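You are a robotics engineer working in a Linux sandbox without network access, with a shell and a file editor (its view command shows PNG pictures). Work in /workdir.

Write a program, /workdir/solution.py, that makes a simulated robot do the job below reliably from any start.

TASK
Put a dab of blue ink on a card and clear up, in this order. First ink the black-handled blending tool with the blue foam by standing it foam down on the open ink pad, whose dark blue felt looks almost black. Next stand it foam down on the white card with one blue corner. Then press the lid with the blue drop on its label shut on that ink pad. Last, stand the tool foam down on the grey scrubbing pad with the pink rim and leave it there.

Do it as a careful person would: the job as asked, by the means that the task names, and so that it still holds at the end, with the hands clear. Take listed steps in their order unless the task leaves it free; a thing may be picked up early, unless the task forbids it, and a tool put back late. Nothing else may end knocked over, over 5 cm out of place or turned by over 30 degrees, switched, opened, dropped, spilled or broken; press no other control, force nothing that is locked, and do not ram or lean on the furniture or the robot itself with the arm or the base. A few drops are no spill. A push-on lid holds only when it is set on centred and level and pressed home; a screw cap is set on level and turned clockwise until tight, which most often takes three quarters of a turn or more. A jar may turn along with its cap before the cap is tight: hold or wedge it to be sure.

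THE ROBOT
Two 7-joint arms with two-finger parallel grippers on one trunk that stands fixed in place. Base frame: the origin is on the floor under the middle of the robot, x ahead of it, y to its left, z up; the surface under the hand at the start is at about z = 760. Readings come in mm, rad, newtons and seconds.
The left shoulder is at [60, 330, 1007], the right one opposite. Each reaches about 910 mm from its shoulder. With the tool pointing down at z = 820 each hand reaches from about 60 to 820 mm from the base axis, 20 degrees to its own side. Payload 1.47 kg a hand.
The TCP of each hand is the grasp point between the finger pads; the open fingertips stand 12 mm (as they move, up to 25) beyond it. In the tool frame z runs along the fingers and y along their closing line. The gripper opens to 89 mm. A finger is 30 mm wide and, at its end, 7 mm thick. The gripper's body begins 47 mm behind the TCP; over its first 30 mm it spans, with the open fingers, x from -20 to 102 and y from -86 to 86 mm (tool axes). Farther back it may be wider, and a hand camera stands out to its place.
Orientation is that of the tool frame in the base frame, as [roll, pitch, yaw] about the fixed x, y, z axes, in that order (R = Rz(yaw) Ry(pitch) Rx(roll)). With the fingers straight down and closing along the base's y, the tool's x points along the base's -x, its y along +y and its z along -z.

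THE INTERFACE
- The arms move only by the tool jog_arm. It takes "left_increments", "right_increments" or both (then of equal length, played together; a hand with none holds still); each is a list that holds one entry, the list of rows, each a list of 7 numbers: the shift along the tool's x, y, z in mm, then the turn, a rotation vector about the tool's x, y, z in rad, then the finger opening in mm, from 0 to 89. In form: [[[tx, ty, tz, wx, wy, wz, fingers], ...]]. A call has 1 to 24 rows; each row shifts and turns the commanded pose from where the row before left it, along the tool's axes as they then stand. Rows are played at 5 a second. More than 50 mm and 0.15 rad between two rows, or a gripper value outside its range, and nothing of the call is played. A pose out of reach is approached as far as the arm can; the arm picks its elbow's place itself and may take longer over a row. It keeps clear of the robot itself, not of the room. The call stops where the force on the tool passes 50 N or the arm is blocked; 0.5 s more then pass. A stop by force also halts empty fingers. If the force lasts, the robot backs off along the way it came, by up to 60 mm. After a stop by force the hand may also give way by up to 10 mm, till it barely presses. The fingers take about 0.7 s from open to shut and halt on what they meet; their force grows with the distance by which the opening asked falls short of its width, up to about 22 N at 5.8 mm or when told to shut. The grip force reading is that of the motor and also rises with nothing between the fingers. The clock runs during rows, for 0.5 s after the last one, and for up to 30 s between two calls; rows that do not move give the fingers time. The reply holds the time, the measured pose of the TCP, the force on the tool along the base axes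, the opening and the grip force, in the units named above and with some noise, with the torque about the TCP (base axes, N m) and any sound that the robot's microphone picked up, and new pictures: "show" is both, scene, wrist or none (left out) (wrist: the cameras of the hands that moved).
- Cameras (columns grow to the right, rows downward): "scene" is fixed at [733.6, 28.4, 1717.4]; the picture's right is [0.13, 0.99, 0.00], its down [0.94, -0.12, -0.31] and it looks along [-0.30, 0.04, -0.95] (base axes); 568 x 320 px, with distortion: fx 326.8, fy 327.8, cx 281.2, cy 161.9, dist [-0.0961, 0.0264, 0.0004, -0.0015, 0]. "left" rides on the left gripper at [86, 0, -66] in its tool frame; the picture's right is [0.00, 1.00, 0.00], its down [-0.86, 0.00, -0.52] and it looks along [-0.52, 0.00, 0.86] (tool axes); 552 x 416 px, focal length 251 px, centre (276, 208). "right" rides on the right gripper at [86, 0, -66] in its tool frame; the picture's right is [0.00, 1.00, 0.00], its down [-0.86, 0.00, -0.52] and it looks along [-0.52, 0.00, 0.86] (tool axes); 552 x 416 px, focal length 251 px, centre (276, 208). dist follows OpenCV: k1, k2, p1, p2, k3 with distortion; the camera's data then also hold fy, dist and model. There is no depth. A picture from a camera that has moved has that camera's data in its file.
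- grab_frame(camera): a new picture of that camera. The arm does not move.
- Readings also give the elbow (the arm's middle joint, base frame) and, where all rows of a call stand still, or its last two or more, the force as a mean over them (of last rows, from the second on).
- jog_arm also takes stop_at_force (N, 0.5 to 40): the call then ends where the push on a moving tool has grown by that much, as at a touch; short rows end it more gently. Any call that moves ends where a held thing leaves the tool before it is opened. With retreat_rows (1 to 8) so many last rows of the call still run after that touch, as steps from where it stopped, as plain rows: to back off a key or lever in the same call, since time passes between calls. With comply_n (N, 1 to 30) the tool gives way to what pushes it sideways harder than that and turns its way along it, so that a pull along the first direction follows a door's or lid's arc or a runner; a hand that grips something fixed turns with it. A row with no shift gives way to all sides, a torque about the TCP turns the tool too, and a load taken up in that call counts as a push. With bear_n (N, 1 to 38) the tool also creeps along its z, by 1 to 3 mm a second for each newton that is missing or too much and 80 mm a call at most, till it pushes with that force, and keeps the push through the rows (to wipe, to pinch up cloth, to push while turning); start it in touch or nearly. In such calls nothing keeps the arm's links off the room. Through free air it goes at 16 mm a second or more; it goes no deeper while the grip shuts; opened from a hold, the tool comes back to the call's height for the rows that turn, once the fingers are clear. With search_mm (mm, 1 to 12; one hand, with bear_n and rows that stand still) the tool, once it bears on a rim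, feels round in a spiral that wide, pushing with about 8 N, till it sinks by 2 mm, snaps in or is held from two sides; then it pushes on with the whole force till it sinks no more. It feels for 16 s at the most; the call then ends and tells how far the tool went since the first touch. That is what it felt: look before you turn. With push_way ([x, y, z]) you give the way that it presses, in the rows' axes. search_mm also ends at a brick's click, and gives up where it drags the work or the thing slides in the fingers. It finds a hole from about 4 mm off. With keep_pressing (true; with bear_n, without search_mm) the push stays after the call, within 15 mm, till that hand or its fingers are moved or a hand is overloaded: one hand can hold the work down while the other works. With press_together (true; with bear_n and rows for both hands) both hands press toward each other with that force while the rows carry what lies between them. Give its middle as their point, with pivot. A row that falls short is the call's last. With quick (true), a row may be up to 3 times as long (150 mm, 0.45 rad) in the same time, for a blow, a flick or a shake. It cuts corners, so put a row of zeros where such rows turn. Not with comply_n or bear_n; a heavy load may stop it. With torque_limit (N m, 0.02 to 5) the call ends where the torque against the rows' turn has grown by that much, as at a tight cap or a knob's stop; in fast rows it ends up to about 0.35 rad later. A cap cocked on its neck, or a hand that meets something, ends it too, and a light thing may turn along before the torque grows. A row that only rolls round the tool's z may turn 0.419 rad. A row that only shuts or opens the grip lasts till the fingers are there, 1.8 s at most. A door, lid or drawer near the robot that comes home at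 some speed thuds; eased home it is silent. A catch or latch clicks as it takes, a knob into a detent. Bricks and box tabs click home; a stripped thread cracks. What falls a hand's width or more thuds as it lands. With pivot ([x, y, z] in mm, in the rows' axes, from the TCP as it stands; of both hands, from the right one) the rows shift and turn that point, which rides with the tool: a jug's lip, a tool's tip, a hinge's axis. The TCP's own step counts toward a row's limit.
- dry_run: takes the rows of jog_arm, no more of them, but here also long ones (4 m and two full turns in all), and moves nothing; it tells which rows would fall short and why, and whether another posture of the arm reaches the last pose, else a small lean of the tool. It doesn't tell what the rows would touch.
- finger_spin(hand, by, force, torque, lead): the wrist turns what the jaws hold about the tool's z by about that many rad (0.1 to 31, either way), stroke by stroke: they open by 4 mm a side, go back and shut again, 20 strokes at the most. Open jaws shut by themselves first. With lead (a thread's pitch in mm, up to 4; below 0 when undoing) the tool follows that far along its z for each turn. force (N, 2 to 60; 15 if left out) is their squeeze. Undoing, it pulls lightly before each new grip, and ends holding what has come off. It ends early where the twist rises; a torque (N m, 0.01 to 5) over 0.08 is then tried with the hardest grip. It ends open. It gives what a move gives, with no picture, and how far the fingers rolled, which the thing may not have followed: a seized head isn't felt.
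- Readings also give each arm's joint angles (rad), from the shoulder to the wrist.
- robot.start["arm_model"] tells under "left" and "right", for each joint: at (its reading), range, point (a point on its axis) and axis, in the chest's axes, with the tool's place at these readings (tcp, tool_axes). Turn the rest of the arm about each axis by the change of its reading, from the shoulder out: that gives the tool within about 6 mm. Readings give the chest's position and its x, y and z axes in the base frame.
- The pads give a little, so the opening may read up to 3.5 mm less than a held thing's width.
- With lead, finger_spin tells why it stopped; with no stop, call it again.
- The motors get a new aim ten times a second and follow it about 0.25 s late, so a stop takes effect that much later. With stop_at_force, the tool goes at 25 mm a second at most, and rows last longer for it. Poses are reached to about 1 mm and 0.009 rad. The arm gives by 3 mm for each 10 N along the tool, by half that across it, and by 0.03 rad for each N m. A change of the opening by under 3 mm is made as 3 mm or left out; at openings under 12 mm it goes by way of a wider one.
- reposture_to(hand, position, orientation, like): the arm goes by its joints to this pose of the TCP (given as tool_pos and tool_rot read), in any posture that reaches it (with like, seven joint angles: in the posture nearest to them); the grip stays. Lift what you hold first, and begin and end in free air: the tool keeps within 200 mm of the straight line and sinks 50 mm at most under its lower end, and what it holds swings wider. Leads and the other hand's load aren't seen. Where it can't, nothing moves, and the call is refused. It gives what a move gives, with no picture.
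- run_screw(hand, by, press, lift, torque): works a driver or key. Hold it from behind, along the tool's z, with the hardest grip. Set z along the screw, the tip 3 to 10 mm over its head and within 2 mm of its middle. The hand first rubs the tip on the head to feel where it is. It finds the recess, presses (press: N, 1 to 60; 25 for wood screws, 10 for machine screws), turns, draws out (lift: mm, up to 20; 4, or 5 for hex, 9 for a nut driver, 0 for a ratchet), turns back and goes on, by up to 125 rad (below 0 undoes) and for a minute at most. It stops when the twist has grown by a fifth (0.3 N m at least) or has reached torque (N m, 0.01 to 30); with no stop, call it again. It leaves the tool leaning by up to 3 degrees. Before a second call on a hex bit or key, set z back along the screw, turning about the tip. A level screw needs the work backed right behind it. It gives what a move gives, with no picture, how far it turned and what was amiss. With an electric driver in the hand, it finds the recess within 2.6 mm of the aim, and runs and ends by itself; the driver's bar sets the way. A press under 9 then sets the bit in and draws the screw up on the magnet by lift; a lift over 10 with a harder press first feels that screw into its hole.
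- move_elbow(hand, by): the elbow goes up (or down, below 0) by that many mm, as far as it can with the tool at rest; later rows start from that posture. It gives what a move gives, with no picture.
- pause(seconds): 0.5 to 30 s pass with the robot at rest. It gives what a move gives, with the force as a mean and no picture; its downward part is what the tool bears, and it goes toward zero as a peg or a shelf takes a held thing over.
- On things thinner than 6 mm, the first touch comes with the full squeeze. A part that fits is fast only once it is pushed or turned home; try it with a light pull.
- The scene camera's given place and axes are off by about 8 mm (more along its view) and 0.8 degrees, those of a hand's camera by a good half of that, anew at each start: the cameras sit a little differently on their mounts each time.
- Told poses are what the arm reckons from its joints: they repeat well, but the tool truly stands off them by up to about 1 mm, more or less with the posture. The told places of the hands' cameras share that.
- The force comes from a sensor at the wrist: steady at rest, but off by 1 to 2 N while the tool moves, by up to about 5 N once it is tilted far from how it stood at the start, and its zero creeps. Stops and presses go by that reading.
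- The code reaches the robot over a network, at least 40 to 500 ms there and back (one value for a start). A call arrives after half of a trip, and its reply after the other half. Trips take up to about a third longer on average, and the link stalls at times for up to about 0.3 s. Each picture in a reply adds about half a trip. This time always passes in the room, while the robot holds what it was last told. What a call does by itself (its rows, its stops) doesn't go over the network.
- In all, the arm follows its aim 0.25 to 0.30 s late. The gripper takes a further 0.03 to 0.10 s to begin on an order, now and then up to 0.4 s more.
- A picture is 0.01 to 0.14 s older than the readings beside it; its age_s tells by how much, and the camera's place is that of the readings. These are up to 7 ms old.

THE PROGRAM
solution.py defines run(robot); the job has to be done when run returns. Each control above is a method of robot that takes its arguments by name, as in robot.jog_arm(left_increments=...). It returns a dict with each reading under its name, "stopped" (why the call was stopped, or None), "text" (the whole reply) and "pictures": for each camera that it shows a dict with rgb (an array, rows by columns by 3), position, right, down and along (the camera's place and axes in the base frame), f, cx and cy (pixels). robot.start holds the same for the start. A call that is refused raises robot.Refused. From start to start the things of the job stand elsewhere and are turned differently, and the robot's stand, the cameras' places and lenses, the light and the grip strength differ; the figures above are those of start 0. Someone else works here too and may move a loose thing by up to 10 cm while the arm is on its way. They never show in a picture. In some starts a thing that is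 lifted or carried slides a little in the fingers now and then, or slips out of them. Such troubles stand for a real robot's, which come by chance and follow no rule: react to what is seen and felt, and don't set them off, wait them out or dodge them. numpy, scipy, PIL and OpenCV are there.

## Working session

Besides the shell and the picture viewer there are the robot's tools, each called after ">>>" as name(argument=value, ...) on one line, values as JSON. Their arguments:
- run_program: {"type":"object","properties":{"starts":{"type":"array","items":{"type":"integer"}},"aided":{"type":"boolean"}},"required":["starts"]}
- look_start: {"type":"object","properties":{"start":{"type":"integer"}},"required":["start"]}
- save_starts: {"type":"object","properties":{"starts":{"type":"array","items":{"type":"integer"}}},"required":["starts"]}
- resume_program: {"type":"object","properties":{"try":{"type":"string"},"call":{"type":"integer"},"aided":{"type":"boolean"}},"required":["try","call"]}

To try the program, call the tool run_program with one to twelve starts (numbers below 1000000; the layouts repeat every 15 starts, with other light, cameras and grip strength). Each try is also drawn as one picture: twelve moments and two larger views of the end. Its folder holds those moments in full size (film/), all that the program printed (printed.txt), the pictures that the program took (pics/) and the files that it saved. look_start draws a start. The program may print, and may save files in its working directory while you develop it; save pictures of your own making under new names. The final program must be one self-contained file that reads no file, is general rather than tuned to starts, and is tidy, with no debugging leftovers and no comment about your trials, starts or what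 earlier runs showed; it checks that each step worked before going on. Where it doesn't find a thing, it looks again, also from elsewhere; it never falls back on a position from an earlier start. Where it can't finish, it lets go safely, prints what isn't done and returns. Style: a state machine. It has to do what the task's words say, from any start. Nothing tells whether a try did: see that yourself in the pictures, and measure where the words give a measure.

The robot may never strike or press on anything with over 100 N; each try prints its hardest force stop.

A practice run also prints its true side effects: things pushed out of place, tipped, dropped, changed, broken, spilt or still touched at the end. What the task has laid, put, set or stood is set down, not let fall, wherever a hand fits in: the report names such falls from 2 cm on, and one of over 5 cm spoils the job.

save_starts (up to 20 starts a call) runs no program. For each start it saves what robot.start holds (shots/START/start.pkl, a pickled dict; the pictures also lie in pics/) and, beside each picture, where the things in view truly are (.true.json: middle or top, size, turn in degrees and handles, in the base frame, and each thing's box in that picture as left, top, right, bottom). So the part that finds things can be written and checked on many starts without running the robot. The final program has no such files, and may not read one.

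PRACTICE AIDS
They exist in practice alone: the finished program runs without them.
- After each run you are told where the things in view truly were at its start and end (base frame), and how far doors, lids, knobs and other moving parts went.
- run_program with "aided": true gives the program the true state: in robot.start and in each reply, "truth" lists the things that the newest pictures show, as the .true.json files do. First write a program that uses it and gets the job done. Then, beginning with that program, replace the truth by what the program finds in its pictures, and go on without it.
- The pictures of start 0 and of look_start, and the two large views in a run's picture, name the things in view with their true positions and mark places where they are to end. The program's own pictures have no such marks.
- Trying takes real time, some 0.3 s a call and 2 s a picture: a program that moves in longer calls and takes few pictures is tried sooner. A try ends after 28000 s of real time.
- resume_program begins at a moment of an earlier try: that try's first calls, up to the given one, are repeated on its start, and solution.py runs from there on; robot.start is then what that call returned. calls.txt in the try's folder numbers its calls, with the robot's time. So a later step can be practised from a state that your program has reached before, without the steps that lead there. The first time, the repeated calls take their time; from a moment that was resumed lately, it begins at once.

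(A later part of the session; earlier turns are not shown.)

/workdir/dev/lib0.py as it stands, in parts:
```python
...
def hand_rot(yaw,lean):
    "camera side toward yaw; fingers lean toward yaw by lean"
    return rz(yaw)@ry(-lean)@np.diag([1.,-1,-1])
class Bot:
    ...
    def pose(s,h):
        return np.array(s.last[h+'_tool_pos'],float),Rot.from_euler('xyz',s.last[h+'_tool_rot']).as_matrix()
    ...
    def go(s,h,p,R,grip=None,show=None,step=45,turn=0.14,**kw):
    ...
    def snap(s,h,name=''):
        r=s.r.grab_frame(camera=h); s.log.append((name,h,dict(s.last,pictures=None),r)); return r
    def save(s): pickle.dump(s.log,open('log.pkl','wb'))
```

View /workdir/dev/a.png

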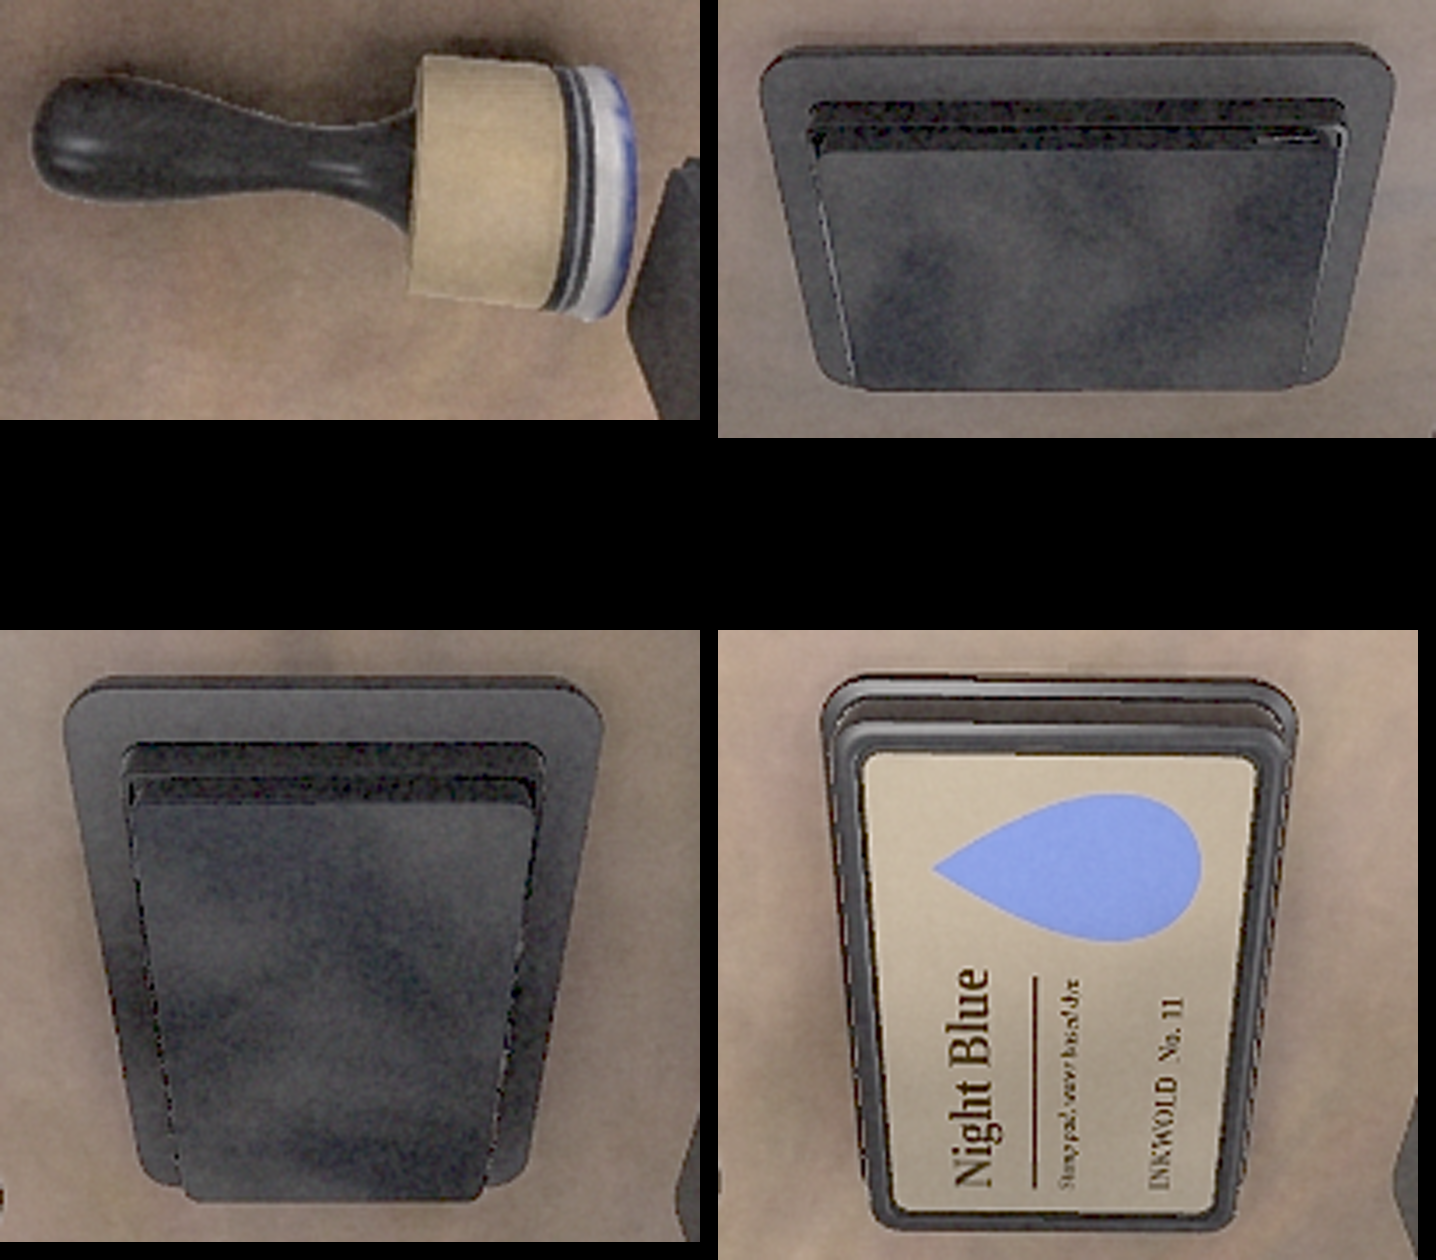

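```bash
cd /workdir; cat dev/lib0.py > solution.py; cat >> solution.py <<'E'
def run(robot):
    b=Bot(robot); D=np.radians; h='right'
    b.go(h,[560,-280,950],hand_rot(D(100),0))
    b.go(h,[580,-280,830],hand_rot(D(5),0))
    def jog(rows,**k):
        b.last=robot.jog_arm(right_increments=[rows],**k); print('   ',b.last['time'],b.last[h+'_tool_pos'],b.last[h+'_tool_rot'],b.last[h+'_force'],b.last['stopped']); return b.last
    for i in range(2): jog([[0,0,0,0,0,0,89]])
    for i in range(5): jog([[0.5,0,0,0,0,0,89]])
    for i in range(5): jog([[0,-0.5,0,0,0,0,89]])
    for i in range(3): jog([[0,0,0,0,0,0.005,89]])
    r=robot.dry_run(right_increments=[[[100,0,0,0,0,0,89],[200,0,0,0,0,0,89]]]); print(r)
    r=robot.dry_run(right_increments=[[[0,0,0,0,0,2,89],[0,0,0,0,0,2,89]]]); print(r)
    r=robot.dry_run(right_increments=[[[0,0,0,0,0,1,89]]]); print(r)
    for lean,gs in ((0,(89,69,40,14,0)),(30,(69,14)),(50,(40,14))):
        for g in gs:
            R=hand_rot(D(5),D(lean))
            b.go(h,[580+lean,-280,800],R,grip=g)
            b.last=robot.pause(seconds=0.5)
            r=b.go(h,[580+lean,-280,766],R,step=2,stop_at_force=3)
            b.last=robot.pause(seconds=0.5); print('TOUCH',lean,g,b.last[h+'_tool_pos'],b.last[h+'_force'],b.last[h+'_wrist_torque'],b.last[h+'_opening'])
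            if g==14: b.snap('scene')
            b.go(h,[580+lean,-280,805],R)
    print(r['text'])
    b.save()
E
```

```text
(no output)
```

>>> run_program(starts=[0], aided=true)

```text
start 0: the program ran to its end; ended at 90 s after 68 calls; force stops 0; side effects: none; picture: runs/003_start0/film.png
truly, at the start (base frame, mm): blending tool for blue ink middle [703.0, -56.0, 773.0], turned -84.0 degrees; blue ink pad middle [615.0, 142.0, 768.0], turned 81.0 degrees; white card with a blue corner middle [689.0, 27.0, 761.0], its own corners [[620.0, 81.0, 760.0], [619.0, -27.0, 760.0], [759.0, -28.0, 760.0], [759.0, 80.0, 760.0]], 100% lying open; stamp scrubbing pad middle [413.0, -134.0, 767.0], turned 8.0 degrees; blue foam pad middle [742.0, -51.0, 779.0], turned -84.0 degrees; ink roller middle [667.0, -420.0, 767.0], turned -90.0 degrees; blue ink pad lid middle [784.0, 201.0, 767.0], turned -64.0 degrees
truly, at the end (base frame, mm): blending tool for blue ink middle [703.0, -56.0, 773.0], turned -84.0 degrees; blue ink pad middle [615.0, 142.0, 768.0], turned 81.0 degrees; white card with a blue corner middle [689.0, 27.0, 761.0], its own corners [[620.0, 81.0, 760.0], [619.0, -27.0, 760.0], [759.0, -28.0, 760.0], [759.0, 80.0, 760.0]], 100% lying open; stamp scrubbing pad middle [413.0, -134.0, 767.0], turned 8.0 degrees; ink roller middle [667.0, -420.0, 767.0], turned -90.0 degrees; rubber roller middle [735.0, -420.0, 776.0], turned to 1.8 degrees (shut 0.0, open 360.0); blue foam pad middle [742.0, -51.0, 779.0], turned -84.0 degrees; craft heat tool middle [696.0, -535.0, 785.0], turned -90.0 degrees; rubber stamp middle [905.0, -250.0, 772.0], turned -76.0 degrees; star stamp middle [905.0, -340.0, 772.0], turned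 -117.0 degrees; heat tool switch middle [755.0, -536.0, 815.0], turned to -12.0 degrees (shut -12.0, open 12.0); flower stamp middle [905.0, -420.0, 772.0], turned -80.0 degrees; black ink pad lid middle [904.0, -115.0, 772.0], turned -106.0 degrees; black ink pad middle [904.0, -115.0, 768.0], turned -106.0 degrees; teal ink pad lid middle [900.0, 10.0, 772.0], turned -87.0 degrees; teal ink pad middle [900.0, 10.0, 768.0], turned -87.0 degrees
truly, parts that move: rubber roller turns from 0 (shut) to 360 (open) degrees: 1.8 at the start, 1.8 to 1.8 on the way, 1.8 at the end; heat tool switch turns from -12 (shut) to 12 (open) degrees: -12 at the start, -12 to -12 on the way, -12 at the end
4.3 0.0 j [0.33, 0.387, -0.103, 2.265, 0.974, -0.042, -0.824]
right t 76.7 at [ 630.9 -279.   801.4] err [0.9 1.  1.4] [-0.001 -0.     0.004] F [0.1, -0.1, -0.1] open 40.5 0.0 j [-0.585, 0.775, 0.84, 2.358, 0.482, -0.806, -0.787]
STOP stopped in row 9 (right hand): the force on the tool changed by as much as was asked; the commanded pose now lies on the row's line, as far along as the tool got
right t 80.5 at [ 630.6 -279.1  787.7] err [ 0.6  0.9 21.7] [-0.001 -0.     0.004] F [-0.2, -0.4, 0.3] open 40.1 0.1 j [-0.571, 0.822, 0.815, 2.347, 0.447, -0.833, -0.782]
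TOUCH 50 40 [630.6, -279.1, 787.7] [0.0, -0.2, 0.2] [0.04, 0.04, 0.01] 40.5
right t 82.8 at [ 629.6 -280.1  804.2] err [-0.4 -0.1 -0.8] [-0.002 -0.    -0.005] F [0.1, -0.1, -0.3] open 40.5 0.0 j [-0.579, 0.757, 0.834, 2.367, 0.489, -0.803, -0.771]
right t 83.8 at [ 629.8 -280.   800.7] err [-0.2  0.   0.7] [-0.002 -0.003 -0.004] F [-0.2, -0.1, 0.0] open 14.3 0.0 j [-0.574, 0.771, 0.827, 2.361, 0.478, -0.812, -0.771]
STOP stopped in row 8 (right hand): the force on the tool changed by as much as was asked; the commanded pose now lies on the row's line, as far along as the tool got
right t 87.4 at [ 629.6 -279.3  788. ] err [-0.4  0.7 22. ] [-0.001 -0.    -0.005] F [0.0, -0.6, 0.5] open 13.9 0.0 j [-0.559, 0.813, 0.806, 2.349, 0.452, -0.836, -0.768]
TOUCH 50 14 [629.4, -280.3, 788.2] [-0.1, 0.0, 0.2] [0.03, 0.02, 0.01] 14.3
right t 89.8 at [ 630.2 -279.8  804.5] err [ 0.2  0.2 -0.5] [-0.002 -0.001  0.002] F [0.1, -0.1, -0.1] open 14.3 0.1 j [-0.576, 0.75, 0.826, 2.368, 0.473, -0.792, -0.763]
time: 87.4
left_tool_pos: [421.0, 191.9, 1013.7]
left_tool_rot: [-3.141, 0.0, -3.142]
left_force: [0.2, 0.2, 0.2]
left_wrist_torque: [-0.02, 0.03, 0.0]
left_opening: 88.7
left_grasp_force: 0.1
left_joint angles: [0.67, -0.318, -0.269, 2.217, -0.089, 1.234, -2.698]
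left_elbow: [34.1, 367.9, 1301.0]
right_tool_pos: [629.6, -279.3, 788.0]
right_tool_rot: [3.14, -0.873, 0.083]
right_force: [0.0, -0.6, 0.5]
right_wrist_torque: [0.06, -0.01, 0.04]
right_opening: 13.9
right_grasp_force: 0.0
right_joint angles: [-0.559, 0.813, 0.806, 2.349, 0.452, -0.836, -0.768]
right_elbow: [282.1, -424.0, 1181.9]
right joints allow a turn about the tool's z of: [5.236, -5.236]
chest position: [0.1, -0.1, 1007.0]
chest axes: [[1.0, 0.0, 0.0], [0.0, 1.0, 0.0], [0.0, 0.0, 1.0]]
stopped in row 8 (right hand): the force on the tool changed by as much as was asked; the commanded pose now lies on the row's line, as far along as the tool got
```

```bash
cd /workdir; d=$(ls -d runs/* | tail -1); cut -c1-900 $d/printed.txt | sed 's/ j \[.*//' | cut -c1-700
```

```text
right t 2.7 at [ 560.  -280.1  949.4] err [ 0.  -0.1 -0.6] [ 0.001 -0.004 -0.003] F [0.3, -0.4, 0.1] open 88.7 0.1
right t 5.8 at [ 579.5 -280.3  829.4] err [-0.5 -0.3 -0.6] [ 0.001 -0.002  0.002] F [-0.2, -0.1, 0.0] open 88.7 0.2
    6.8 [579.3, -280.1, 829.6] [-3.14, -0.003, 0.092] [0.1, -0.1, -0.1] None
    7.7 [579.3, -280.1, 829.5] [-3.142, -0.002, 0.092] [0.0, -0.1, -0.1] None
    8.7 [579.3, -280.1, 829.5] [-3.142, -0.002, 0.092] [-0.1, 0.1, -0.4] None
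    9.6 [580.4, -280.2, 829.6] [-3.142, -0.002, 0.092] [-0.1, -0.2, -0.4] None
    10.6 [580.3, -280.2, 829.6] [-3.142, -0.002, 0.092] [0.0, 0.0, -0.1] None
    11.5 [581.7, -279.5, 829.5] [-3.142, -0.002, 0.092] [0.1, -0.2, -0.3] None
    12.5 [581.6, -279.5, 829.6] [-3.142, -0.002, 0.092] [0.0, -0.2, -0.3] None
    13.4 [581.6, -279.5, 829.5] [-3.142, -0.002, 0.092] [0.0, -0.3, -0.1] None
    14.4 [581.7, -278.4, 829.6] [-3.14, -0.003, 0.092] [-0.1, -0.1, -0.2] None
    15.3 [581.6, -278.6, 829.5] [-3.142, -0.002, 0.092] [0.0, -0.1, -0.5] None
    16.3 [582.0, -277.3, 829.7] [-3.14, -0.003, 0.092] [-0.1, -0.2, -0.3] None
    17.2 [582.0, -277.4, 829.6] [-3.142, -0.002, 0.092] [0.2, -0.3, -0.2] None
    18.2 [582.0, -277.4, 829.7] [-3.14, -0.004, 0.084] [-0.2, -0.2, -0.3] None
    19.1 [582.0, -277.4, 829.6] [-3.141, -0.002, 0.084] [0.0, -0.2, 0.0] None
    20.1 [582.0, -277.4, 829.7] [-3.141, -0.004, 0.075] [-0.2, -0.1, -0.1] None
{'stopped': None, 'text': 'right hand would fall short: row 2 (row 2: the arm is stretched; short by 104.0 mm and 0.0 rad; no clear posture reaches the last pose from here)', 'right hand would fall short': 'row 2 (row 2: the arm is stretched; short by 104.0 mm and 0.0 rad; no clear posture reaches the last pose from here)', 'truth': [{'name': 'blending tool for blue ink', 'centre': [703.0, -56.0, 773.0], 'size': [31.0, 31.0, 72.0], 'yaw': -84.0, 'tilt': 99, 'foot_top_z': [750.0, 795.0]}, {'name': 'blue ink pad', 'centre': [615.0, 142.0, 768.0], 'size': [96.0, 69.0, 16.0], 'yaw': 81.0, 'tilt': 0, 'foot_top_z': [760.0, 775.0]}, {'name': 'white card with a blue corner', 'centre': [689.0, 27.0, 
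{'stopped': None, 'text': 'right hand would fall short: row 2 (row 2: joint 7 at its end (1 is at the shoulder); short by 0.0 mm and 0.175 rad; another posture of the arm reaches the last pose)', 'right hand would fall short': 'row 2 (row 2: joint 7 at its end (1 is at the shoulder); short by 0.0 mm and 0.175 rad; another posture of the arm reaches the last pose)', 'truth': [{'name': 'blending tool for blue ink', 'centre': [703.0, -56.0, 773.0], 'size': [31.0, 31.0, 72.0], 'yaw': -84.0, 'tilt': 99, 'foot_top_z': [750.0, 795.0]}, {'name': 'blue ink pad', 'centre': [615.0, 142.0, 768.0], 'size': [96.0, 69.0, 16.0], 'yaw': 81.0, 'tilt': 0, 'foot_top_z': [760.0, 775.0]}, {'name': 'white card wit
{'stopped': None, 'text': 'every row is in reach', 'every row is in reach': '', 'truth': [{'name': 'blending tool for blue ink', 'centre': [703.0, -56.0, 773.0], 'size': [31.0, 31.0, 72.0], 'yaw': -84.0, 'tilt': 99, 'foot_top_z': [750.0, 795.0]}, {'name': 'blue ink pad', 'centre': [615.0, 142.0, 768.0], 'size': [96.0, 69.0, 16.0], 'yaw': 81.0, 'tilt': 0, 'foot_top_z': [760.0, 775.0]}, {'name': 'white card with a blue corner', 'centre': [689.0, 27.0, 761.0], 'corners': [[759.0, -28.0, 760.0], [759.0, 80.0, 760.0], [620.0, 81.0, 760.0], [619.0, -27.0, 760.0]], 'top_z': 761.0, 'own_corners': [[620.0, 81.0, 760.0], [619.0, -27.0, 760.0], [759.0, -28.0, 760.0], [759.0, 80.0, 760.0]], 'lies_open':
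right t 21.7 at [ 579.9 -280.6  800.7] err [-0.1 -0.6  0.7] [ 0.003  0.007 -0.003] F [0.0, 0.0, -0.1] open 88.7 0.1
STOP stopped in row 17 (right hand): the force on the tool changed by as much as was asked; the commanded pose now lies on the row's line, as far along as the tool got
right t 27.0 at [ 579.6 -279.8  772.1] err [-0.4  0.2  6.1] [ 0.    -0.001  0.005] F [0.1, 0.0, 0.5] open 88.7 0.1
TOUCH 0 89 [579.5, -279.9, 772.1] [0.0, -0.1, 0.3] [0.04, 0.0, 0.0] 88.7
right t 29.1 at [ 579.7 -280.3  804.8] err [-0.3 -0.3 -0.2] [ 0.001 -0.002 -0.003] F [-0.3, -0.1, -0.3] open 88.7 0.1
right t 30.6 at [ 580.2 -279.9  800.3] err [0.2 0.1 0.3] [ 0.001 -0.002 -0.003] F [-0.1, -0.1, 0.0] open 68.7 0.1
STOP stopped in row 14 (right hand): the force on the tool changed by as much as was asked; the commanded pose now lies on the row's line, as far along as the tool got
right t 35.3 at [ 580.4 -280.2  778.8] err [ 0.4 -0.2 12.8] [-0.004  0.002 -0.   ] F [-0.4, -0.7, 1.0] open 68.7 0.2
TOUCH 0 69 [580.5, -280.1, 778.8] [-0.3, -0.5, 0.8] [0.04, -0.01, -0.01] 68.7
right t 37.6 at [ 579.5 -279.8  805. ] err [-0.5  0.2  0. ] [-0.004  0.002 -0.   ] F [-0.1, -0.3, -0.2] open 68.7 0.0
right t 38.6 at [ 580.1 -280.   800.2] err [0.1 0.  0.2] [ 0.006 -0.002 -0.   ] F [0.0, -0.6, 0.2] open 40.1 0.1
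STOP stopped in row 11 (right hand): the force on the tool changed by as much as was asked; the commanded pose now lies on the row's line, as far along as the tool got
right t 42.6 at [ 580.5 -279.3  784.2] err [ 0.5  0.7 18.2] [ 0.004  0.    -0.   ] F [0.1, -0.2, 0.1] open 40.1 0.0
TOUCH 0 40 [580.5, -279.4, 784.2] [0.0, 0.0, -0.1] [0.0, 0.0, -0.01] 40.1
right t 44.8 at [ 579.6 -280.5  805.1] err [-0.4 -0.5  0.1] [-0.004 -0.    -0.   ] F [-0.3, -0.2, -0.2] open 40.1 0.1
right t 45.7 at [ 579.9 -279.8  799.8] err [-0.1  0.2 -0.2] [-0.004  0.002 -0.   ] F [-0.2, -0.2, -0.1] open 13.9 0.1
STOP stopped in row 10 (right hand): the force on the tool changed by as much as was asked; the commanded pose now lies on the row's line, as far along as the tool got
right t 49.5 at [ 580.5 -279.3  785.2] err [ 0.5  0.7 19.2] [-0.004  0.002 -0.   ] F [0.0, 0.3, 0.0] open 13.9 0.0
TOUCH 0 14 [580.5, -279.3, 785.2] [-0.1, 0.0, 0.1] [0.02, 0.0, -0.01] 13.9
right t 52.0 at [ 579.6 -280.5  804.6] err [-0.4 -0.5 -0.4] [ 0.006 -0.001  0.011] F [-0.3, 0.1, -0.1] open 13.9 0.1
right t 53.5 at [ 580.  -279.5  800.3] err [0.  0.5 0.3] [-0.004 -0.    -0.003] F [-0.2, -0.4, -0.3] open 0.0 18.6
STOP stopped in row 10 (right hand): the force on the tool changed by as much as was asked; the commanded pose now lies on the row's line, as far along as the tool got
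right t 57.6 at [ 579.9 -279.8  784.3] err [-0.1  0.2 18.3] [-0.004  0.002 -0.003] F [0.0, -0.2, -0.2] open 0.0 17.9
TOUCH 0 0 [580.0, -279.8, 784.3] [-0.3, 0.1, -0.1] [0.0, -0.04, 0.0] 0.0
right t 59.8 at [ 580.4 -280.7  805.5] err [ 0.4 -0.7  0.5] [ 0.006 -0.002 -0.003] F [0.0, 0.2, 0.0] open 0.0 17.5
right t 61.6 at [ 609.9 -279.9  800.4] err [-0.1  0.1  0.4] [-0.003 -0.001  0.003] F [-0.1, -0.4, 0.0] open 68.3 0.1
STOP stopped in row 11 (right hand): the force on the tool changed by as much as was asked; the commanded pose now lies on the row's line, as far along as the tool got
right t 65.7 at [ 610.6 -280.   784.2] err [ 0.6  0.  18.2] [-0.003  0.003  0.003] F [-0.1, -0.5, 0.3] open 68.3 0.2
TOUCH 30 69 [609.3, -280.0, 784.4] [-0.1, -0.3, 0.4] [0.05, 0.05, 0.01] 68.7
right t 67.8 at [ 610.5 -279.8  805.1] err [0.5 0.2 0.1] [ 0.006  0.002 -0.003] F [-0.2, -0.3, -0.1] open 68.3 0.0
right t 69.3 at [ 610.1 -279.8  799.9] err [ 0.1  0.2 -0.1] [-0.005 -0.004  0.001] F [-0.2, -0.1, -0.3] open 14.3 0.0
STOP stopped in row 7 (right hand): the force on the tool changed by as much as was asked; the commanded pose now lies on the row's line, as far along as the tool got
right t 72.6 at [ 609.2 -280.1  789.6] err [-0.8 -0.1 23.6] [-0.005 -0.004 -0.001] F [0.0, -0.3, 0.0] open 14.3 0.1
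TOUCH 30 14 [609.2, -280.3, 789.6] [-0.1, -0.2, 0.0] [0.04, 0.02, 0.0] 14.3
right t 75.1 at [ 609.9 -280.5  804. ] err [-0.1 -0.5 -1. ] [0.006 0.004 0.001] F [-0.4, -0.3, -0.3] open 14.3 0.0
right t 76.7 at [ 630.9 -279.   801.4] err [0.9 1.  1.4] [-0.001 -0.     0.004] F [0.1, -0.1, -0.1] open 40.5 0.0
STOP stopped in row 9 (right hand): the force on the tool changed by as much as was asked; the commanded pose now lies on the row's line, as far along as the tool got
right t 80.5 at [ 630.6 -279.1  787.7] err [ 0.6  0.9 21.7] [-0.001 -0.     0.004] F [-0.2, -0.4, 0.3] open 40.1 0.1
TOUCH 50 40 [630.6, -279.1, 787.7] [0.0, -0.2, 0.2] [0.04, 0.04, 0.01] 40.5
right t 82.8 at [ 629.6 -280.1  804.2] err [-0.4 -0.1 -0.8] [-0.002 -0.    -0.005] F [0.1, -0.1, -0.3] open 40.5 0.0
right t 83.8 at [ 629.8 -280.   800.7] err [-0.2  0.   0.7] [-0.002 -0.003 -0.004] F [-0.2, -0.1, 0.0] open 14.3 0.0
STOP stopped in row 8 (right hand): the force on the tool changed by as much as was asked; the commanded pose now lies on the row's line, as far along as the tool got
right t 87.4 at [ 629.6 -279.3  788. ] err [-0.4  0.7 22. ] [-0.001 -0.    -0.005] F [0.0, -0.6, 0.5] open 13.9 0.0
TOUCH 50 14 [629.4, -280.3, 788.2] [-0.1, 0.0, 0.2] [0.03, 0.02, 0.01] 14.3
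right t 89.8 at [ 630.2 -279.8  804.5] err [ 0.2  0.2 -0.5] [-0.002 -0.001  0.002] F [0.1, -0.1, -0.1] open 14.3 0.1
time: 87.4
left_tool_pos: [421.0, 191.9, 1013.7]
left_tool_rot: [-3.141, 0.0, -3.142]
left_force: [0.2, 0.2, 0.2]
left_wrist_torque: [-0.02, 0.03, 0.0]
left_opening: 88.7
left_grasp_force: 0.1
left_joint angles: [0.67, -0.318, -0.269, 2.217, -0.089, 1.234, -2.698]
left_elbow: [34.1, 367.9, 1301.0]
right_tool_pos: [629.6, -279.3, 788.0]
right_tool_rot: [3.14, -0.873, 0.083]
right_force: [0.0, -0.6, 0.5]
right_wrist_torque: [0.06, -0.01, 0.04]
right_opening: 13.9
right_grasp_force: 0.0
right_joint angles: [-0.559, 0.813, 0.806, 2.349, 0.452, -0.836, -0.768]
right_elbow: [282.1, -424.0, 1181.9]
right joints allow a turn about the tool's z of: [5.236, -5.236]
chest position: [0.1, -0.1, 1007.0]
chest axes: [[1.0, 0.0, 0.0], [0.0, 1.0, 0.0], [0.0, 0.0, 1.0]]
stopped in row 8 (right hand): the force on the tool changed by as much as was asked; the commanded pose now lies on the row's line, as far along as the tool got
```

```bash
cd /workdir; cat dev/lib0.py > solution.py; cat >> solution.py <<'E'
def tip(g): return np.interp(g,[0,14,40,69,89],[24.5,25.2,24.2,18.8,12])
def run(robot):
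    b=Bot(robot); D=np.radians; h='right'
    T={}
    def upd(r):
        for t in r.get('truth',[]): T[t['name']]=t
    def look(h,name=''):
        upd(b.snap(h,name))
        for n in ('blending tool for blue ink','blue ink pad','blue ink pad lid'):
            if n in T: print('      ',name,n,T[n]['centre'],T[n]['yaw'],T[n]['tilt'],T[n]['foot_top_z'])
    upd(robot.start)
    C=lambda n: np.array(T[n]['centre'])
    def grip(h,g):
        b.grip[h]=g; b.last=robot.jog_arm(**{h+'_increments':[[[0,0,0,0,0,0,g]]*2]}); print('grip',b.last[h+'_opening'],b.last[h+'_grasp_force'],b.last[h+'_force'],b.last['stopped'])
    tool=C('blending tool for blue ink'); foam=C('blue foam pad'); pad=C('blue ink pad')
    ax=(foam-tool)/np.linalg.norm(foam-tool); phi=np.arctan2(ax[1],ax[0]); face=foam+3*ax
    bulb=face-68*ax
    print('ax',ax,'bulb',bulb)
    L=D(52); R=hand_rot(phi,L)
    b.go('left',[450,350,1000],hand_rot(D(-100),0))
    b.go(h,[520,-200,950],hand_rot(D(100),0))
    b.go(h,tool+[-30,0,120],hand_rot(phi,D(30)),grip=40); look(h,'above')
    corner=np.array([bulb[0],bulb[1],761.5])
    p=corner-R@np.array([-15.5,0,25.2])
    b.go(h,p+[0,0,30],R); look(h,'pre')
    b.go(h,p,R,step=5,stop_at_force=4)
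    grip(h,0); look(h,'gripped')
    q,Q=b.pose(h); faceT=Q.T@(face-q); axT=Q.T@ax
    b.go(h,q+[0,0,60],R,step=15); look(h,'lifted')
    lean=-np.arctan2(axT[0],axT[2]); print('lean',np.degrees(lean),faceT)
    b.go(h,[600,-60,900],hand_rot(D(90),D(0)))
    R2=hand_rot(D(150),lean)
    b.go(h,np.array([pad[0]-40,pad[1]-80,830])-R2@faceT,R2); look(h,'turned'); look('scene')
    tgt=np.array([pad[0],pad[1],776])
    b.go(h,tgt+[0,0,15]-R2@faceT,R2); look(h,'over pad')
    b.go(h,tgt+[0,0,-6]-R2@faceT,R2,step=2,stop_at_force=4); look(h,'on pad'); look('scene')
    grip(h,45); look(h,'released')
    q,Q=b.pose(h); b.go(h,q-Q[:,2]*50+[0,0,20],R2,step=15); look(h,'backed')
    tool=C('blending tool for blue ink')
    R3=hand_rot(D(40),D(20))
    b.go(h,tool+[-30,-30,130],hand_rot(D(95),D(0)))
    b.go(h,tool+[0,0,100],R3); look(h,'above standing')
    p=np.array([tool[0],tool[1],776+66])-R3@np.array([0,0,10])
    b.go(h,p,R3,step=10,stop_at_force=4); grip(h,0); look(h,'gripped')
    q,Q=b.pose(h); faceT=Q.T@(np.array([tool[0],tool[1],776])-q)
    b.go(h,q+[0,0,25],R3,step=10)
    card=C('white card with a blue corner')
    b.go(h,card+[0,0,30]-R3@faceT,R3)
    b.go(h,card+[0,0,-6]-R3@faceT,R3,step=2,stop_at_force=4); grip(h,45); look(h,'on card')
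    q,Q=b.pose(h); b.go(h,q+[0,0,70],R3,step=15); look(h,'left on card')
    b.go(h,[500,-300,950],R3)
    # lid
    h='left'; lid=C('blue ink pad lid'); ly=D(T['blue ink pad lid']['yaw']); L=D(20)
    R=hand_rot(ly,L)
    b.go(h,lid+[0,0,110],R); look(h,'above lid')
    corner=np.array([lid[0],lid[1],761.5])-8*np.array([np.cos(ly),np.sin(ly),0])
    p=corner-R@np.array([-15.5,0,19.5])
    b.go(h,p+[0,0,30],R);b.go(h,p,R,step=5,stop_at_force=4); grip(h,0); look(h,'lid gripped')
    q,Q=b.pose(h); lidT=Q.T@(np.array([lid[0],lid[1],760])-q)
    b.go(h,q+[0,0,30],R,step=10); look(h,'lid lifted')
    pad=C('blue ink pad'); py=D(T['blue ink pad']['yaw']-180); R=hand_rot(py,L)
    b.go(h,np.array([pad[0],pad[1],790])-R@lidT,R,step=25); b.go(h,np.array([pad[0],pad[1],782])-R@lidT,R); look(h,'lid over pad')
    r=b.go(h,np.array([pad[0],pad[1],760])-R@lidT,R,step=1.5,stop_at_force=5); print(r['text'][-300:]); q,Q=b.pose(h); print('lid foot',q+Q@lidT); look(h,'lid on pad')
    grip(h,89); look(h,'lid released')
    b.go(h,q+[0,0,50],R,step=15); look(h,'lid above'); 
    R=hand_rot(py,0); b.go(h,[pad[0],pad[1],820],R,grip=0)
    r=b.go(h,[pad[0],pad[1],795],R,step=1.5,stop_at_force=3)
    for n in (8,15,25,35):
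        b.last=r=robot.jog_arm(left_increments=[[[0,0,0,0,0,0,0]]*6],bear_n=n); print(n,r[h+'_tool_pos'],r[h+'_force'],r['text'].split('chest axes')[1][50:])
    b.go(h,[pad[0],pad[1],870],hand_rot(py,D(25)),step=15); look(h,'pressed')
    b.save()
E
```

```text
(no output)
```

>>> run_program(starts=[0], aided=true)

```text
start 0: the program ran to its end; ended at 93 s after 64 calls; force stops 0; side effects: blender blue was dropped, not set down; picture: runs/004_start0/film.png
truly, at the start (base frame, mm): blending tool for blue ink middle [703.0, -56.0, 773.0], turned -84.0 degrees; blue ink pad middle [615.0, 142.0, 768.0], turned 81.0 degrees; white card with a blue corner middle [689.0, 27.0, 761.0], its own corners [[620.0, 81.0, 760.0], [619.0, -27.0, 760.0], [759.0, -28.0, 760.0], [759.0, 80.0, 760.0]], 100% lying open; stamp scrubbing pad middle [413.0, -134.0, 767.0], turned 8.0 degrees; blue foam pad middle [742.0, -51.0, 779.0], turned -84.0 degrees; ink roller middle [667.0, -420.0, 767.0], turned -90.0 degrees; blue ink pad lid middle [784.0, 201.0, 767.0], turned -64.0 degrees
truly, at the end (base frame, mm): blending tool for blue ink middle [561.0, 19.0, 773.0], turned 176.0 degrees; white card with a blue corner middle [689.0, 27.0, 761.0], its own corners [[620.0, 81.0, 760.0], [619.0, -27.0, 760.0], [759.0, -28.0, 760.0], [759.0, 80.0, 760.0]], 100% lying open; stamp scrubbing pad middle [413.0, -134.0, 767.0], turned 8.0 degrees; blue ink pad lid middle [613.0, 138.0, 772.0], turned -99.0 degrees; blue foam pad middle [565.0, 57.0, 779.0], turned 176.0 degrees; ink roller middle [667.0, -420.0, 767.0], turned -90.0 degrees; yellow ink pad lid middle [904.0, 132.0, 772.0], turned -97.0 degrees; rubber roller middle [735.0,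 -420.0, 776.0], turned to 1.8 degrees (shut 0.0, open 360.0); red ink pad lid middle [900.0, 255.0, 772.0], turned -79.0 degrees; teal ink pad lid middle [900.0, 10.0, 772.0], turned -87.0 degrees; white gift tag blank middle [835.0, 380.0, 761.0], its own corners [[796.0, 411.0, 760.0], [790.0, 358.0, 760.0], [874.0, 349.0, 760.0], [880.0, 402.0, 760.0]], 100% lying open; craft heat tool middle [696.0, -535.0, 785.0], turned -90.0 degrees; heat tool switch middle [755.0, -536.0, 815.0], turned to -12.0 degrees (shut -12.0, open 12.0); cream card middle [670.0, 515.0, 761.0], its own corners [[602.0, 571.0, 760.0], [598.0, 463.0, 760.0], [738.0, 459.0, 760.0], [742.0, 567.0, 760.0]], 100% lying open; black ink pad lid middle [904.0, -115.0, 772.0], turned -106.0 degrees; kraft gift tag blank middle [832.0, 470.0, 761.0], its own corners [[787.0, 493.0, 760.0], [792.0, 439.0, 760.0], [877.0, 447.0, 760.0], [872.0, 501.0, 760.0]], 100% lying open
truly, parts that move: rubber roller turns from 0 (shut) to 360 (open) degrees: 1.8 at the start, 1.8 to 1.8 on the way, 1.8 at the end; heat tool switch turns from -12 (shut) to 12 (open) degrees: -12 at the start, -12 to -12 on the way, -12 at the end
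en 68.7 21.2 j [0.291, 0.609, -0.082, 1.747, 0.543, 0.841, -1.878]
about the tool's z of: [2.094, -5.236]
chest position: [0.1, -0.1, 1007.0]
chest axes: [[1.0, 0.0, 0.0], [0.0, 1.0, 0.0], [0.0, 0.0, 1.0]]
stopped in row 12 (left hand): the force on the tool changed by as much as was asked; the commanded pose now lies on the row's line, as far along as the tool got
lid foot [615.07497783 142.1107827  766.299415  ]
       lid on pad blending tool for blue ink [561.0, 19.0, 773.0] 176.0 99 [748.0, 797.0]
       lid on pad blue ink pad [615.0, 142.0, 768.0] 81.0 0 [760.0, 775.0]
       lid on pad blue ink pad lid [615.0, 142.0, 773.0] -99.0 0 [766.0, 780.0]
grip 88.7 0.1 [0.9, -0.5, 0.4] None
       lid released blending tool for blue ink [561.0, 19.0, 773.0] 176.0 99 [748.0, 797.0]
       lid released blue ink pad [615.0, 142.0, 768.0] 81.0 0 [760.0, 775.0]
       lid released blue ink pad lid [616.0, 142.0, 773.0] -99.0 0 [766.0, 780.0]
left t 78.1 at [614.6 142.3 840. ] err [-1.   0.  -0.7] [-0.001 -0.005 -0.   ] F [0.9, -0.8, 0.1] open 88.7 0.1 j [0.295, 0.517, -0.093, 1.745, 0.503, 0.92, -1.829]
       lid above blending tool for blue ink [561.0, 19.0, 773.0] 176.0 99 [748.0, 797.0]
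       lid above blue ink pad [615.0, 142.0, 768.0] 81.0 0 [760.0, 775.0]
       lid above blue ink pad lid [616.0, 142.0, 773.0] -99.0 0 [766.0, 780.0]
left t 79.9 at [615.9 142.3 820.3] err [0.9 0.3 0.3] [ 0.002 -0.001 -0.004] F [0.4, -0.6, 0.0] open 0.0 13.2 j [0.52, 0.567, -0.227, 1.714, 0.155, 0.878, -1.504]
STOP stopped in row 13 (left hand): the force on the tool changed by as much as was asked; the commanded pose now lies on the row's line, as far along as the tool got
left t 83.3 at [615.  142.1 804.5] err [0.  0.1 9.5] [-0.    -0.001 -0.004] F [0.7, -0.1, 0.7] open 0.0 15.9 j [0.513, 0.59, -0.218, 1.724, 0.161, 0.845, -1.506]
8 [616.1, 141.5, 804.3] [-1.7, 0.9, 7.9] 0.0, 1.0]]
15 [616.9, 141.4, 804.0] [-3.6, 0.8, 15.0] 4, -0.0001, 1.0]]
25 [618.2, 140.9, 803.0] [-5.9, 1.6, 24.9] 7, -0.0001, 1.0]]
heard: snap
35 [620.6, 140.2, 802.9] [-8.9, 3.0, 34.8] 9, -0.0001, 1.0]]
left t 93.0 at [610.6 143.7 846.2] err [ -4.4   1.7 -23.8] [-0.003  0.021  0.   ] F [0.7, -0.7, 0.3] open 0.0 13.2 j [0.187, 0.517, -0.003, 1.735, 0.546, 0.974, -1.871]
       pressed blending tool for blue ink [561.0, 19.0, 773.0] 176.0 99 [748.0, 797.0]
       pressed blue ink pad [613.0, 138.0, 768.0] 81.0 0 [760.0, 775.0]
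       pressed blue ink pad lid [613.0, 138.0, 772.0] -99.0 0 [765.0, 779.0]
```

```bash
cd /workdir; d=$(ls -d runs/* | tail -1); echo $d; cut -c1-230 $d/printed.txt | grep -v "blue ink pad .*\[760.0, 77[45].0\]"
```

```text
runs/004_start0
ax [0.98053109 0.12570911 0.15085094] bulb [678.26547931 -59.1710924  769.19468912]
left t 2.7 at [ 450.   350.1 1000.1] err [0.  0.1 0.1] [-0.004  0.     0.   ] F [0.2, 0.0, 0.1] open 88.7 0.1 j [0.318, -0.304, -0.333, 2.238, -0.101, 1.194, -1.709]
right t 5.5 at [ 520.  -200.3  949.2] err [ 0.  -0.3 -0.8] [-0.     0.002 -0.005] F [-0.4, 0.1, -0.1] open 88.7 0.2 j [0.73, 0.052, -0.463, 2.039, 0.028, 1.058, -1.487]
right t 9.4 at [672.5 -55.8 893.2] err [-0.5  0.2  0.2] [-0.003 -0.004  0.009] F [0.1, -0.3, -0.2] open 40.1 0.0 j [1.035, 0.578, -0.646, 1.822, 0.361, 0.363, 0.112]
       above blending tool for blue ink [703.0, -56.0, 773.0] -84.0 99 [750.0, 795.0]
right t 11.2 at [668.1 -59.8 819.7] err [0.1 0.7 0.5] [0.005 0.004 0.001] F [0.1, -0.4, -0.6] open 40.1 0.1 j [0.934, 0.757, -0.424, 2.033, 0.442, -0.424, 0.131]
       pre blending tool for blue ink [703.0, -56.0, 773.0] -84.0 99 [750.0, 795.0]
right t 13.6 at [668.3 -60.9 789.2] err [ 0.3 -0.4 -0. ] [ 0.003 -0.003 -0.008] F [0.0, 0.0, -0.3] open 40.1 0.0 j [0.909, 0.841, -0.394, 2.004, 0.443, -0.482, 0.159]
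grip 17.7 22.0 [0.0, -0.1, -0.4] None
       gripped blending tool for blue ink [704.0, -55.0, 773.0] -83.0 99 [750.0, 795.0]
right t 17.9 at [668.2 -60.8 849.3] err [-0.1 -0.7  0.4] [ 0.003 -0.003  0.003] F [0.0, -0.3, -0.3] open 17.7 22.3 j [0.981, 0.691, -0.475, 2.054, 0.466, -0.379, 0.094]
       lifted blending tool for blue ink [703.0, -56.0, 833.0] -83.0 99 [811.0, 856.0]
lean -46.53891136592449 [39.93754248 -0.40071277 66.76702891]
right t 21.3 at [600.  -60.3 900.8] err [ 0.  -0.3  0.8] [0.007 0.006 0.   ] F [0.0, -0.2, -0.2] open 17.7 21.2 j [0.253, 0.522, 0.264, 1.543, -0.138, 1.098, -1.025]
right t 24.1 at [557.3  72.7 903.3] err [ 0.3 -0.1 -1.6] [-0.009 -0.006 -0.003] F [-0.1, -0.4, -0.4] open 17.7 22.1 j [0.78, 0.597, 0.185, 1.573, -1.049, 1.161, -1.145]
       turned blending tool for blue ink [575.0, 61.0, 871.0] 67.0 1 [835.0, 908.0]
        blending tool for blue ink [576.0, 62.0, 871.0] 67.0 1 [835.0, 908.0]
right t 25.9 at [579.7 119.  883.5] err [-17.3 -33.8  17.6] [0.004 0.002 0.005] F [-0.4, -0.5, 0.3] open 17.7 22.0 j [0.82, 0.796, 0.182, 1.302, -1.035, 1.203, -1.199]
       over pad blending tool for blue ink [598.0, 108.0, 850.0] 68.0 1 [814.0, 886.0]
right t 33.8 at [581.3 122.8 879. ] err [-15.7 -30.   34.1] [0.004 0.002 0.005] F [0.0, -0.3, 0.1] open 17.7 22.3 j [1.077, 0.815, -0.218, 1.302, -0.756, 1.066, -1.299]
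       on pad blending tool for blue ink [599.0, 112.0, 846.0] 68.0 1 [810.0, 883.0]
        blending tool for blue ink [599.0, 112.0, 846.0] 68.0 1 [810.0, 883.0]
grip 45.2 0.0 [-0.1, -0.3, 0.2] None
       released blending tool for blue ink [600.0, 112.0, 818.0] 75.0 0 [782.0, 854.0]
       released blue ink pad [615.0, 142.0, 768.0] 81.0 0 [760.0, 776.0]
right t 37.2 at [581.3 122.8 879. ] err [ 31.4 -17.9 -54.5] [0.004 0.002 0.005] F [0.0, -0.4, 0.0] open 45.2 0.0 j [1.077, 0.815, -0.218, 1.302, -0.756, 1.066, -1.299]
       backed blending tool for blue ink [600.0, 112.0, 818.0] 75.0 0 [782.0, 854.0]
       backed blue ink pad [615.0, 142.0, 768.0] 81.0 0 [760.0, 776.0]
right t 38.4 at [581.3 122.8 879. ] err [ 11.3  40.8 -69. ] [-0.705 -0.454  0.909] F [0.0, -0.3, -0.1] open 45.2 0.1 j [1.077, 0.815, -0.218, 1.302, -0.756, 1.066, -1.299]
right t 39.4 at [581.3 122.8 879. ] err [-18.7  10.8 -39. ] [-1.329 -0.122  1.676] F [-0.2, -0.3, -0.1] open 45.2 0.1 j [1.077, 0.815, -0.218, 1.302, -0.756, 1.066, -1.299]
       above standing blending tool for blue ink [600.0, 112.0, 818.0] 75.0 0 [782.0, 854.0]
       above standing blue ink pad [615.0, 142.0, 768.0] 81.0 0 [760.0, 776.0]
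right t 40.6 at [581.3 122.8 879. ] err [-16.1  13.   27.6] [-1.329 -0.122  1.676] F [-0.3, -0.4, 0.3] open 45.2 0.1 j [1.077, 0.815, -0.218, 1.302, -0.756, 1.066, -1.299]
grip 0.0 16.1 [0.1, -0.2, 0.1] None
       gripped blending tool for blue ink [600.0, 112.0, 818.0] 75.0 0 [782.0, 854.0]
       gripped blue ink pad [615.0, 142.0, 768.0] 81.0 0 [760.0, 776.0]
right t 43.4 at [581.3 122.8 879. ] err [  0.   0. -25.] [-1.329 -0.122  1.676] F [-0.1, -0.3, 0.0] open 0.0 16.0 j [1.077, 0.815, -0.218, 1.302, -0.756, 1.066, -1.299]
right t 47.3 at [622.9 -28.8 852.7] err [-0.7 -0.5  0.5] [-0.     0.003 -0.009] F [-0.3, -0.2, -0.4] open 0.0 16.4 j [0.56, 0.49, -0.087, 1.841, 0.243, 0.48, -0.396]
right t 51.8 at [624.3 -27.9 816.3] err [0.7 0.4 0.1] [-0.002 -0.007  0.003] F [0.3, 0.0, 0.0] open 0.0 15.9 j [0.545, 0.562, -0.063, 1.85, 0.257, 0.394, -0.426]
grip 45.2 0.1 [0.0, 0.1, -0.1] None
       on card blending tool for blue ink [561.0, 19.0, 773.0] 176.0 99 [748.0, 797.0]
right t 55.4 at [624.  -28.1 886.3] err [-0.3 -0.2 -0.1] [-0.002  0.002  0.002] F [-0.1, -0.2, 0.1] open 45.2 0.0 j [0.599, 0.443, -0.136, 1.81, 0.246, 0.565, -0.4]
       left on card blending tool for blue ink [561.0, 19.0, 773.0] 176.0 99 [748.0, 797.0]
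right t 58.0 at [ 501.  -300.3  949.5] err [ 1.  -0.3 -0.5] [0.    0.    0.002] F [-0.1, 0.1, -0.2] open 45.2 0.0 j [0.302, -0.251, -0.304, 2.44, 0.236, 0.686, -0.867]
left t 60.6 at [784.2 202.2 876.4] err [ 0.2  1.2 -0.6] [0.007 0.003 0.   ] F [0.9, 0.3, 0.0] open 88.7 0.1 j [0.201, 0.946, -0.208, 0.962, 0.517, 1.112, -1.227]
       above lid blending tool for blue ink [561.0, 19.0, 773.0] 176.0 99 [748.0, 797.0]
left t 62.0 at [784.6 200.3 815.8] err [ 0.6 -0.8  0.7] [-0.004 -0.    -0.001] F [1.3, 0.0, 0.5] open 88.7 0.1 j [0.22, 1.012, -0.227, 1.023, 0.59, 1.0, -1.295]
left t 64.1 at [784.5 201.4 784.9] err [ 0.5  0.3 -0.2] [-0.004 -0.    -0.001] F [1.0, -0.1, -0.2] open 88.7 0.0 j [0.213, 1.058, -0.209, 1.028, 0.597, 0.951, -1.316]
grip 68.7 21.7 [0.8, 0.0, -0.1] None
       lid gripped blending tool for blue ink [561.0, 19.0, 773.0] 176.0 99 [748.0, 797.0]
left t 67.3 at [783.5 201.7 813.9] err [-0.8  0.2 -0.5] [ 0.004 -0.002  0.001] F [1.1, -0.3, -0.3] open 68.7 22.0 j [0.22, 1.005, -0.22, 1.037, 0.574, 0.988, -1.292]
       lid lifted blending tool for blue ink [561.0, 19.0, 773.0] 176.0 99 [748.0, 797.0]
       lid lifted blue ink pad lid [784.0, 202.0, 797.0] -64.0 0 [789.0, 804.0]
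left t 70.2 at [615.9 141.6 815.3] err [ 0.4 -0.6  0.9] [ 0.     0.001 -0.001] F [1.0, -0.7, 0.3] open 68.7 21.8 j [0.302, 0.567, -0.096, 1.74, 0.527, 0.888, -1.855]
left t 71.1 at [615.4 142.3 806. ] err [-0.1  0.1 -0.4] [0.    0.001 0.001] F [1.2, -0.4, 0.4] open 68.7 21.5 j [0.298, 0.579, -0.091, 1.747, 0.532, 0.869, -1.864]
       lid over pad blending tool for blue ink [561.0, 19.0, 773.0] 176.0 99 [748.0, 797.0]
       lid over pad blue ink pad lid [615.0, 142.0, 789.0] -99.0 0 [782.0, 796.0]
STOP stopped in row 12 (left hand): the force on the tool changed by as much as was asked; the commanded pose now lies on the row's line, as far along as the tool got
left t 74.6 at [615.6 142.3 790.7] err [0.1 0.1 6.3] [0.    0.001 0.001] F [0.9, -0.5, 0.4] open 68.7 21.2 j [0.291, 0.609, -0.082, 1.747, 0.543, 0.841, -1.878]
about the tool's z of: [2.094, -5.236]
chest position: [0.1, -0.1, 1007.0]
chest axes: [[1.0, 0.0, 0.0], [0.0, 1.0, 0.0], [0.0, 0.0, 1.0]]
stopped in row 12 (left hand): the force on the tool changed by as much as was asked; the commanded pose now lies on the row's line, as far along as the tool got
lid foot [615.07497783 142.1107827  766.299415  ]
       lid on pad blending tool for blue ink [561.0, 19.0, 773.0] 176.0 99 [748.0, 797.0]
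       lid on pad blue ink pad lid [615.0, 142.0, 773.0] -99.0 0 [766.0, 780.0]
grip 88.7 0.1 [0.9, -0.5, 0.4] None
       lid released blending tool for blue ink [561.0, 19.0, 773.0] 176.0 99 [748.0, 797.0]
       lid released blue ink pad lid [616.0, 142.0, 773.0] -99.0 0 [766.0, 780.0]
left t 78.1 at [614.6 142.3 840. ] err [-1.   0.  -0.7] [-0.001 -0.005 -0.   ] F [0.9, -0.8, 0.1] open 88.7 0.1 j [0.295, 0.517, -0.093, 1.745, 0.503, 0.92, -1.829]
       lid above blending tool for blue ink [561.0, 19.0, 773.0] 176.0 99 [748.0, 797.0]
       lid above blue ink pad lid [616.0, 142.0, 773.0] -99.0 0 [766.0, 780.0]
left t 79.9 at [615.9 142.3 820.3] err [0.9 0.3 0.3] [ 0.002 -0.001 -0.004] F [0.4, -0.6, 0.0] open 0.0 13.2 j [0.52, 0.567, -0.227, 1.714, 0.155, 0.878, -1.504]
STOP stopped in row 13 (left hand): the force on the tool changed by as much as was asked; the commanded pose now lies on the row's line, as far along as the tool got
left t 83.3 at [615.  142.1 804.5] err [0.  0.1 9.5] [-0.    -0.001 -0.004] F [0.7, -0.1, 0.7] open 0.0 15.9 j [0.513, 0.59, -0.218, 1.724, 0.161, 0.845, -1.506]
8 [616.1, 141.5, 804.3] [-1.7, 0.9, 7.9] 0.0, 1.0]]
15 [616.9, 141.4, 804.0] [-3.6, 0.8, 15.0] 4, -0.0001, 1.0]]
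25 [618.2, 140.9, 803.0] [-5.9, 1.6, 24.9] 7, -0.0001, 1.0]]
heard: snap
35 [620.6, 140.2, 802.9] [-8.9, 3.0, 34.8] 9, -0.0001, 1.0]]
left t 93.0 at [610.6 143.7 846.2] err [ -4.4   1.7 -23.8] [-0.003  0.021  0.   ] F [0.7, -0.7, 0.3] open 0.0 13.2 j [0.187, 0.517, -0.003, 1.735, 0.546, 0.974, -1.871]
       pressed blending tool for blue ink [561.0, 19.0, 773.0] 176.0 99 [748.0, 797.0]
       pressed blue ink pad lid [613.0, 138.0, 772.0] -99.0 0 [765.0, 779.0]
```

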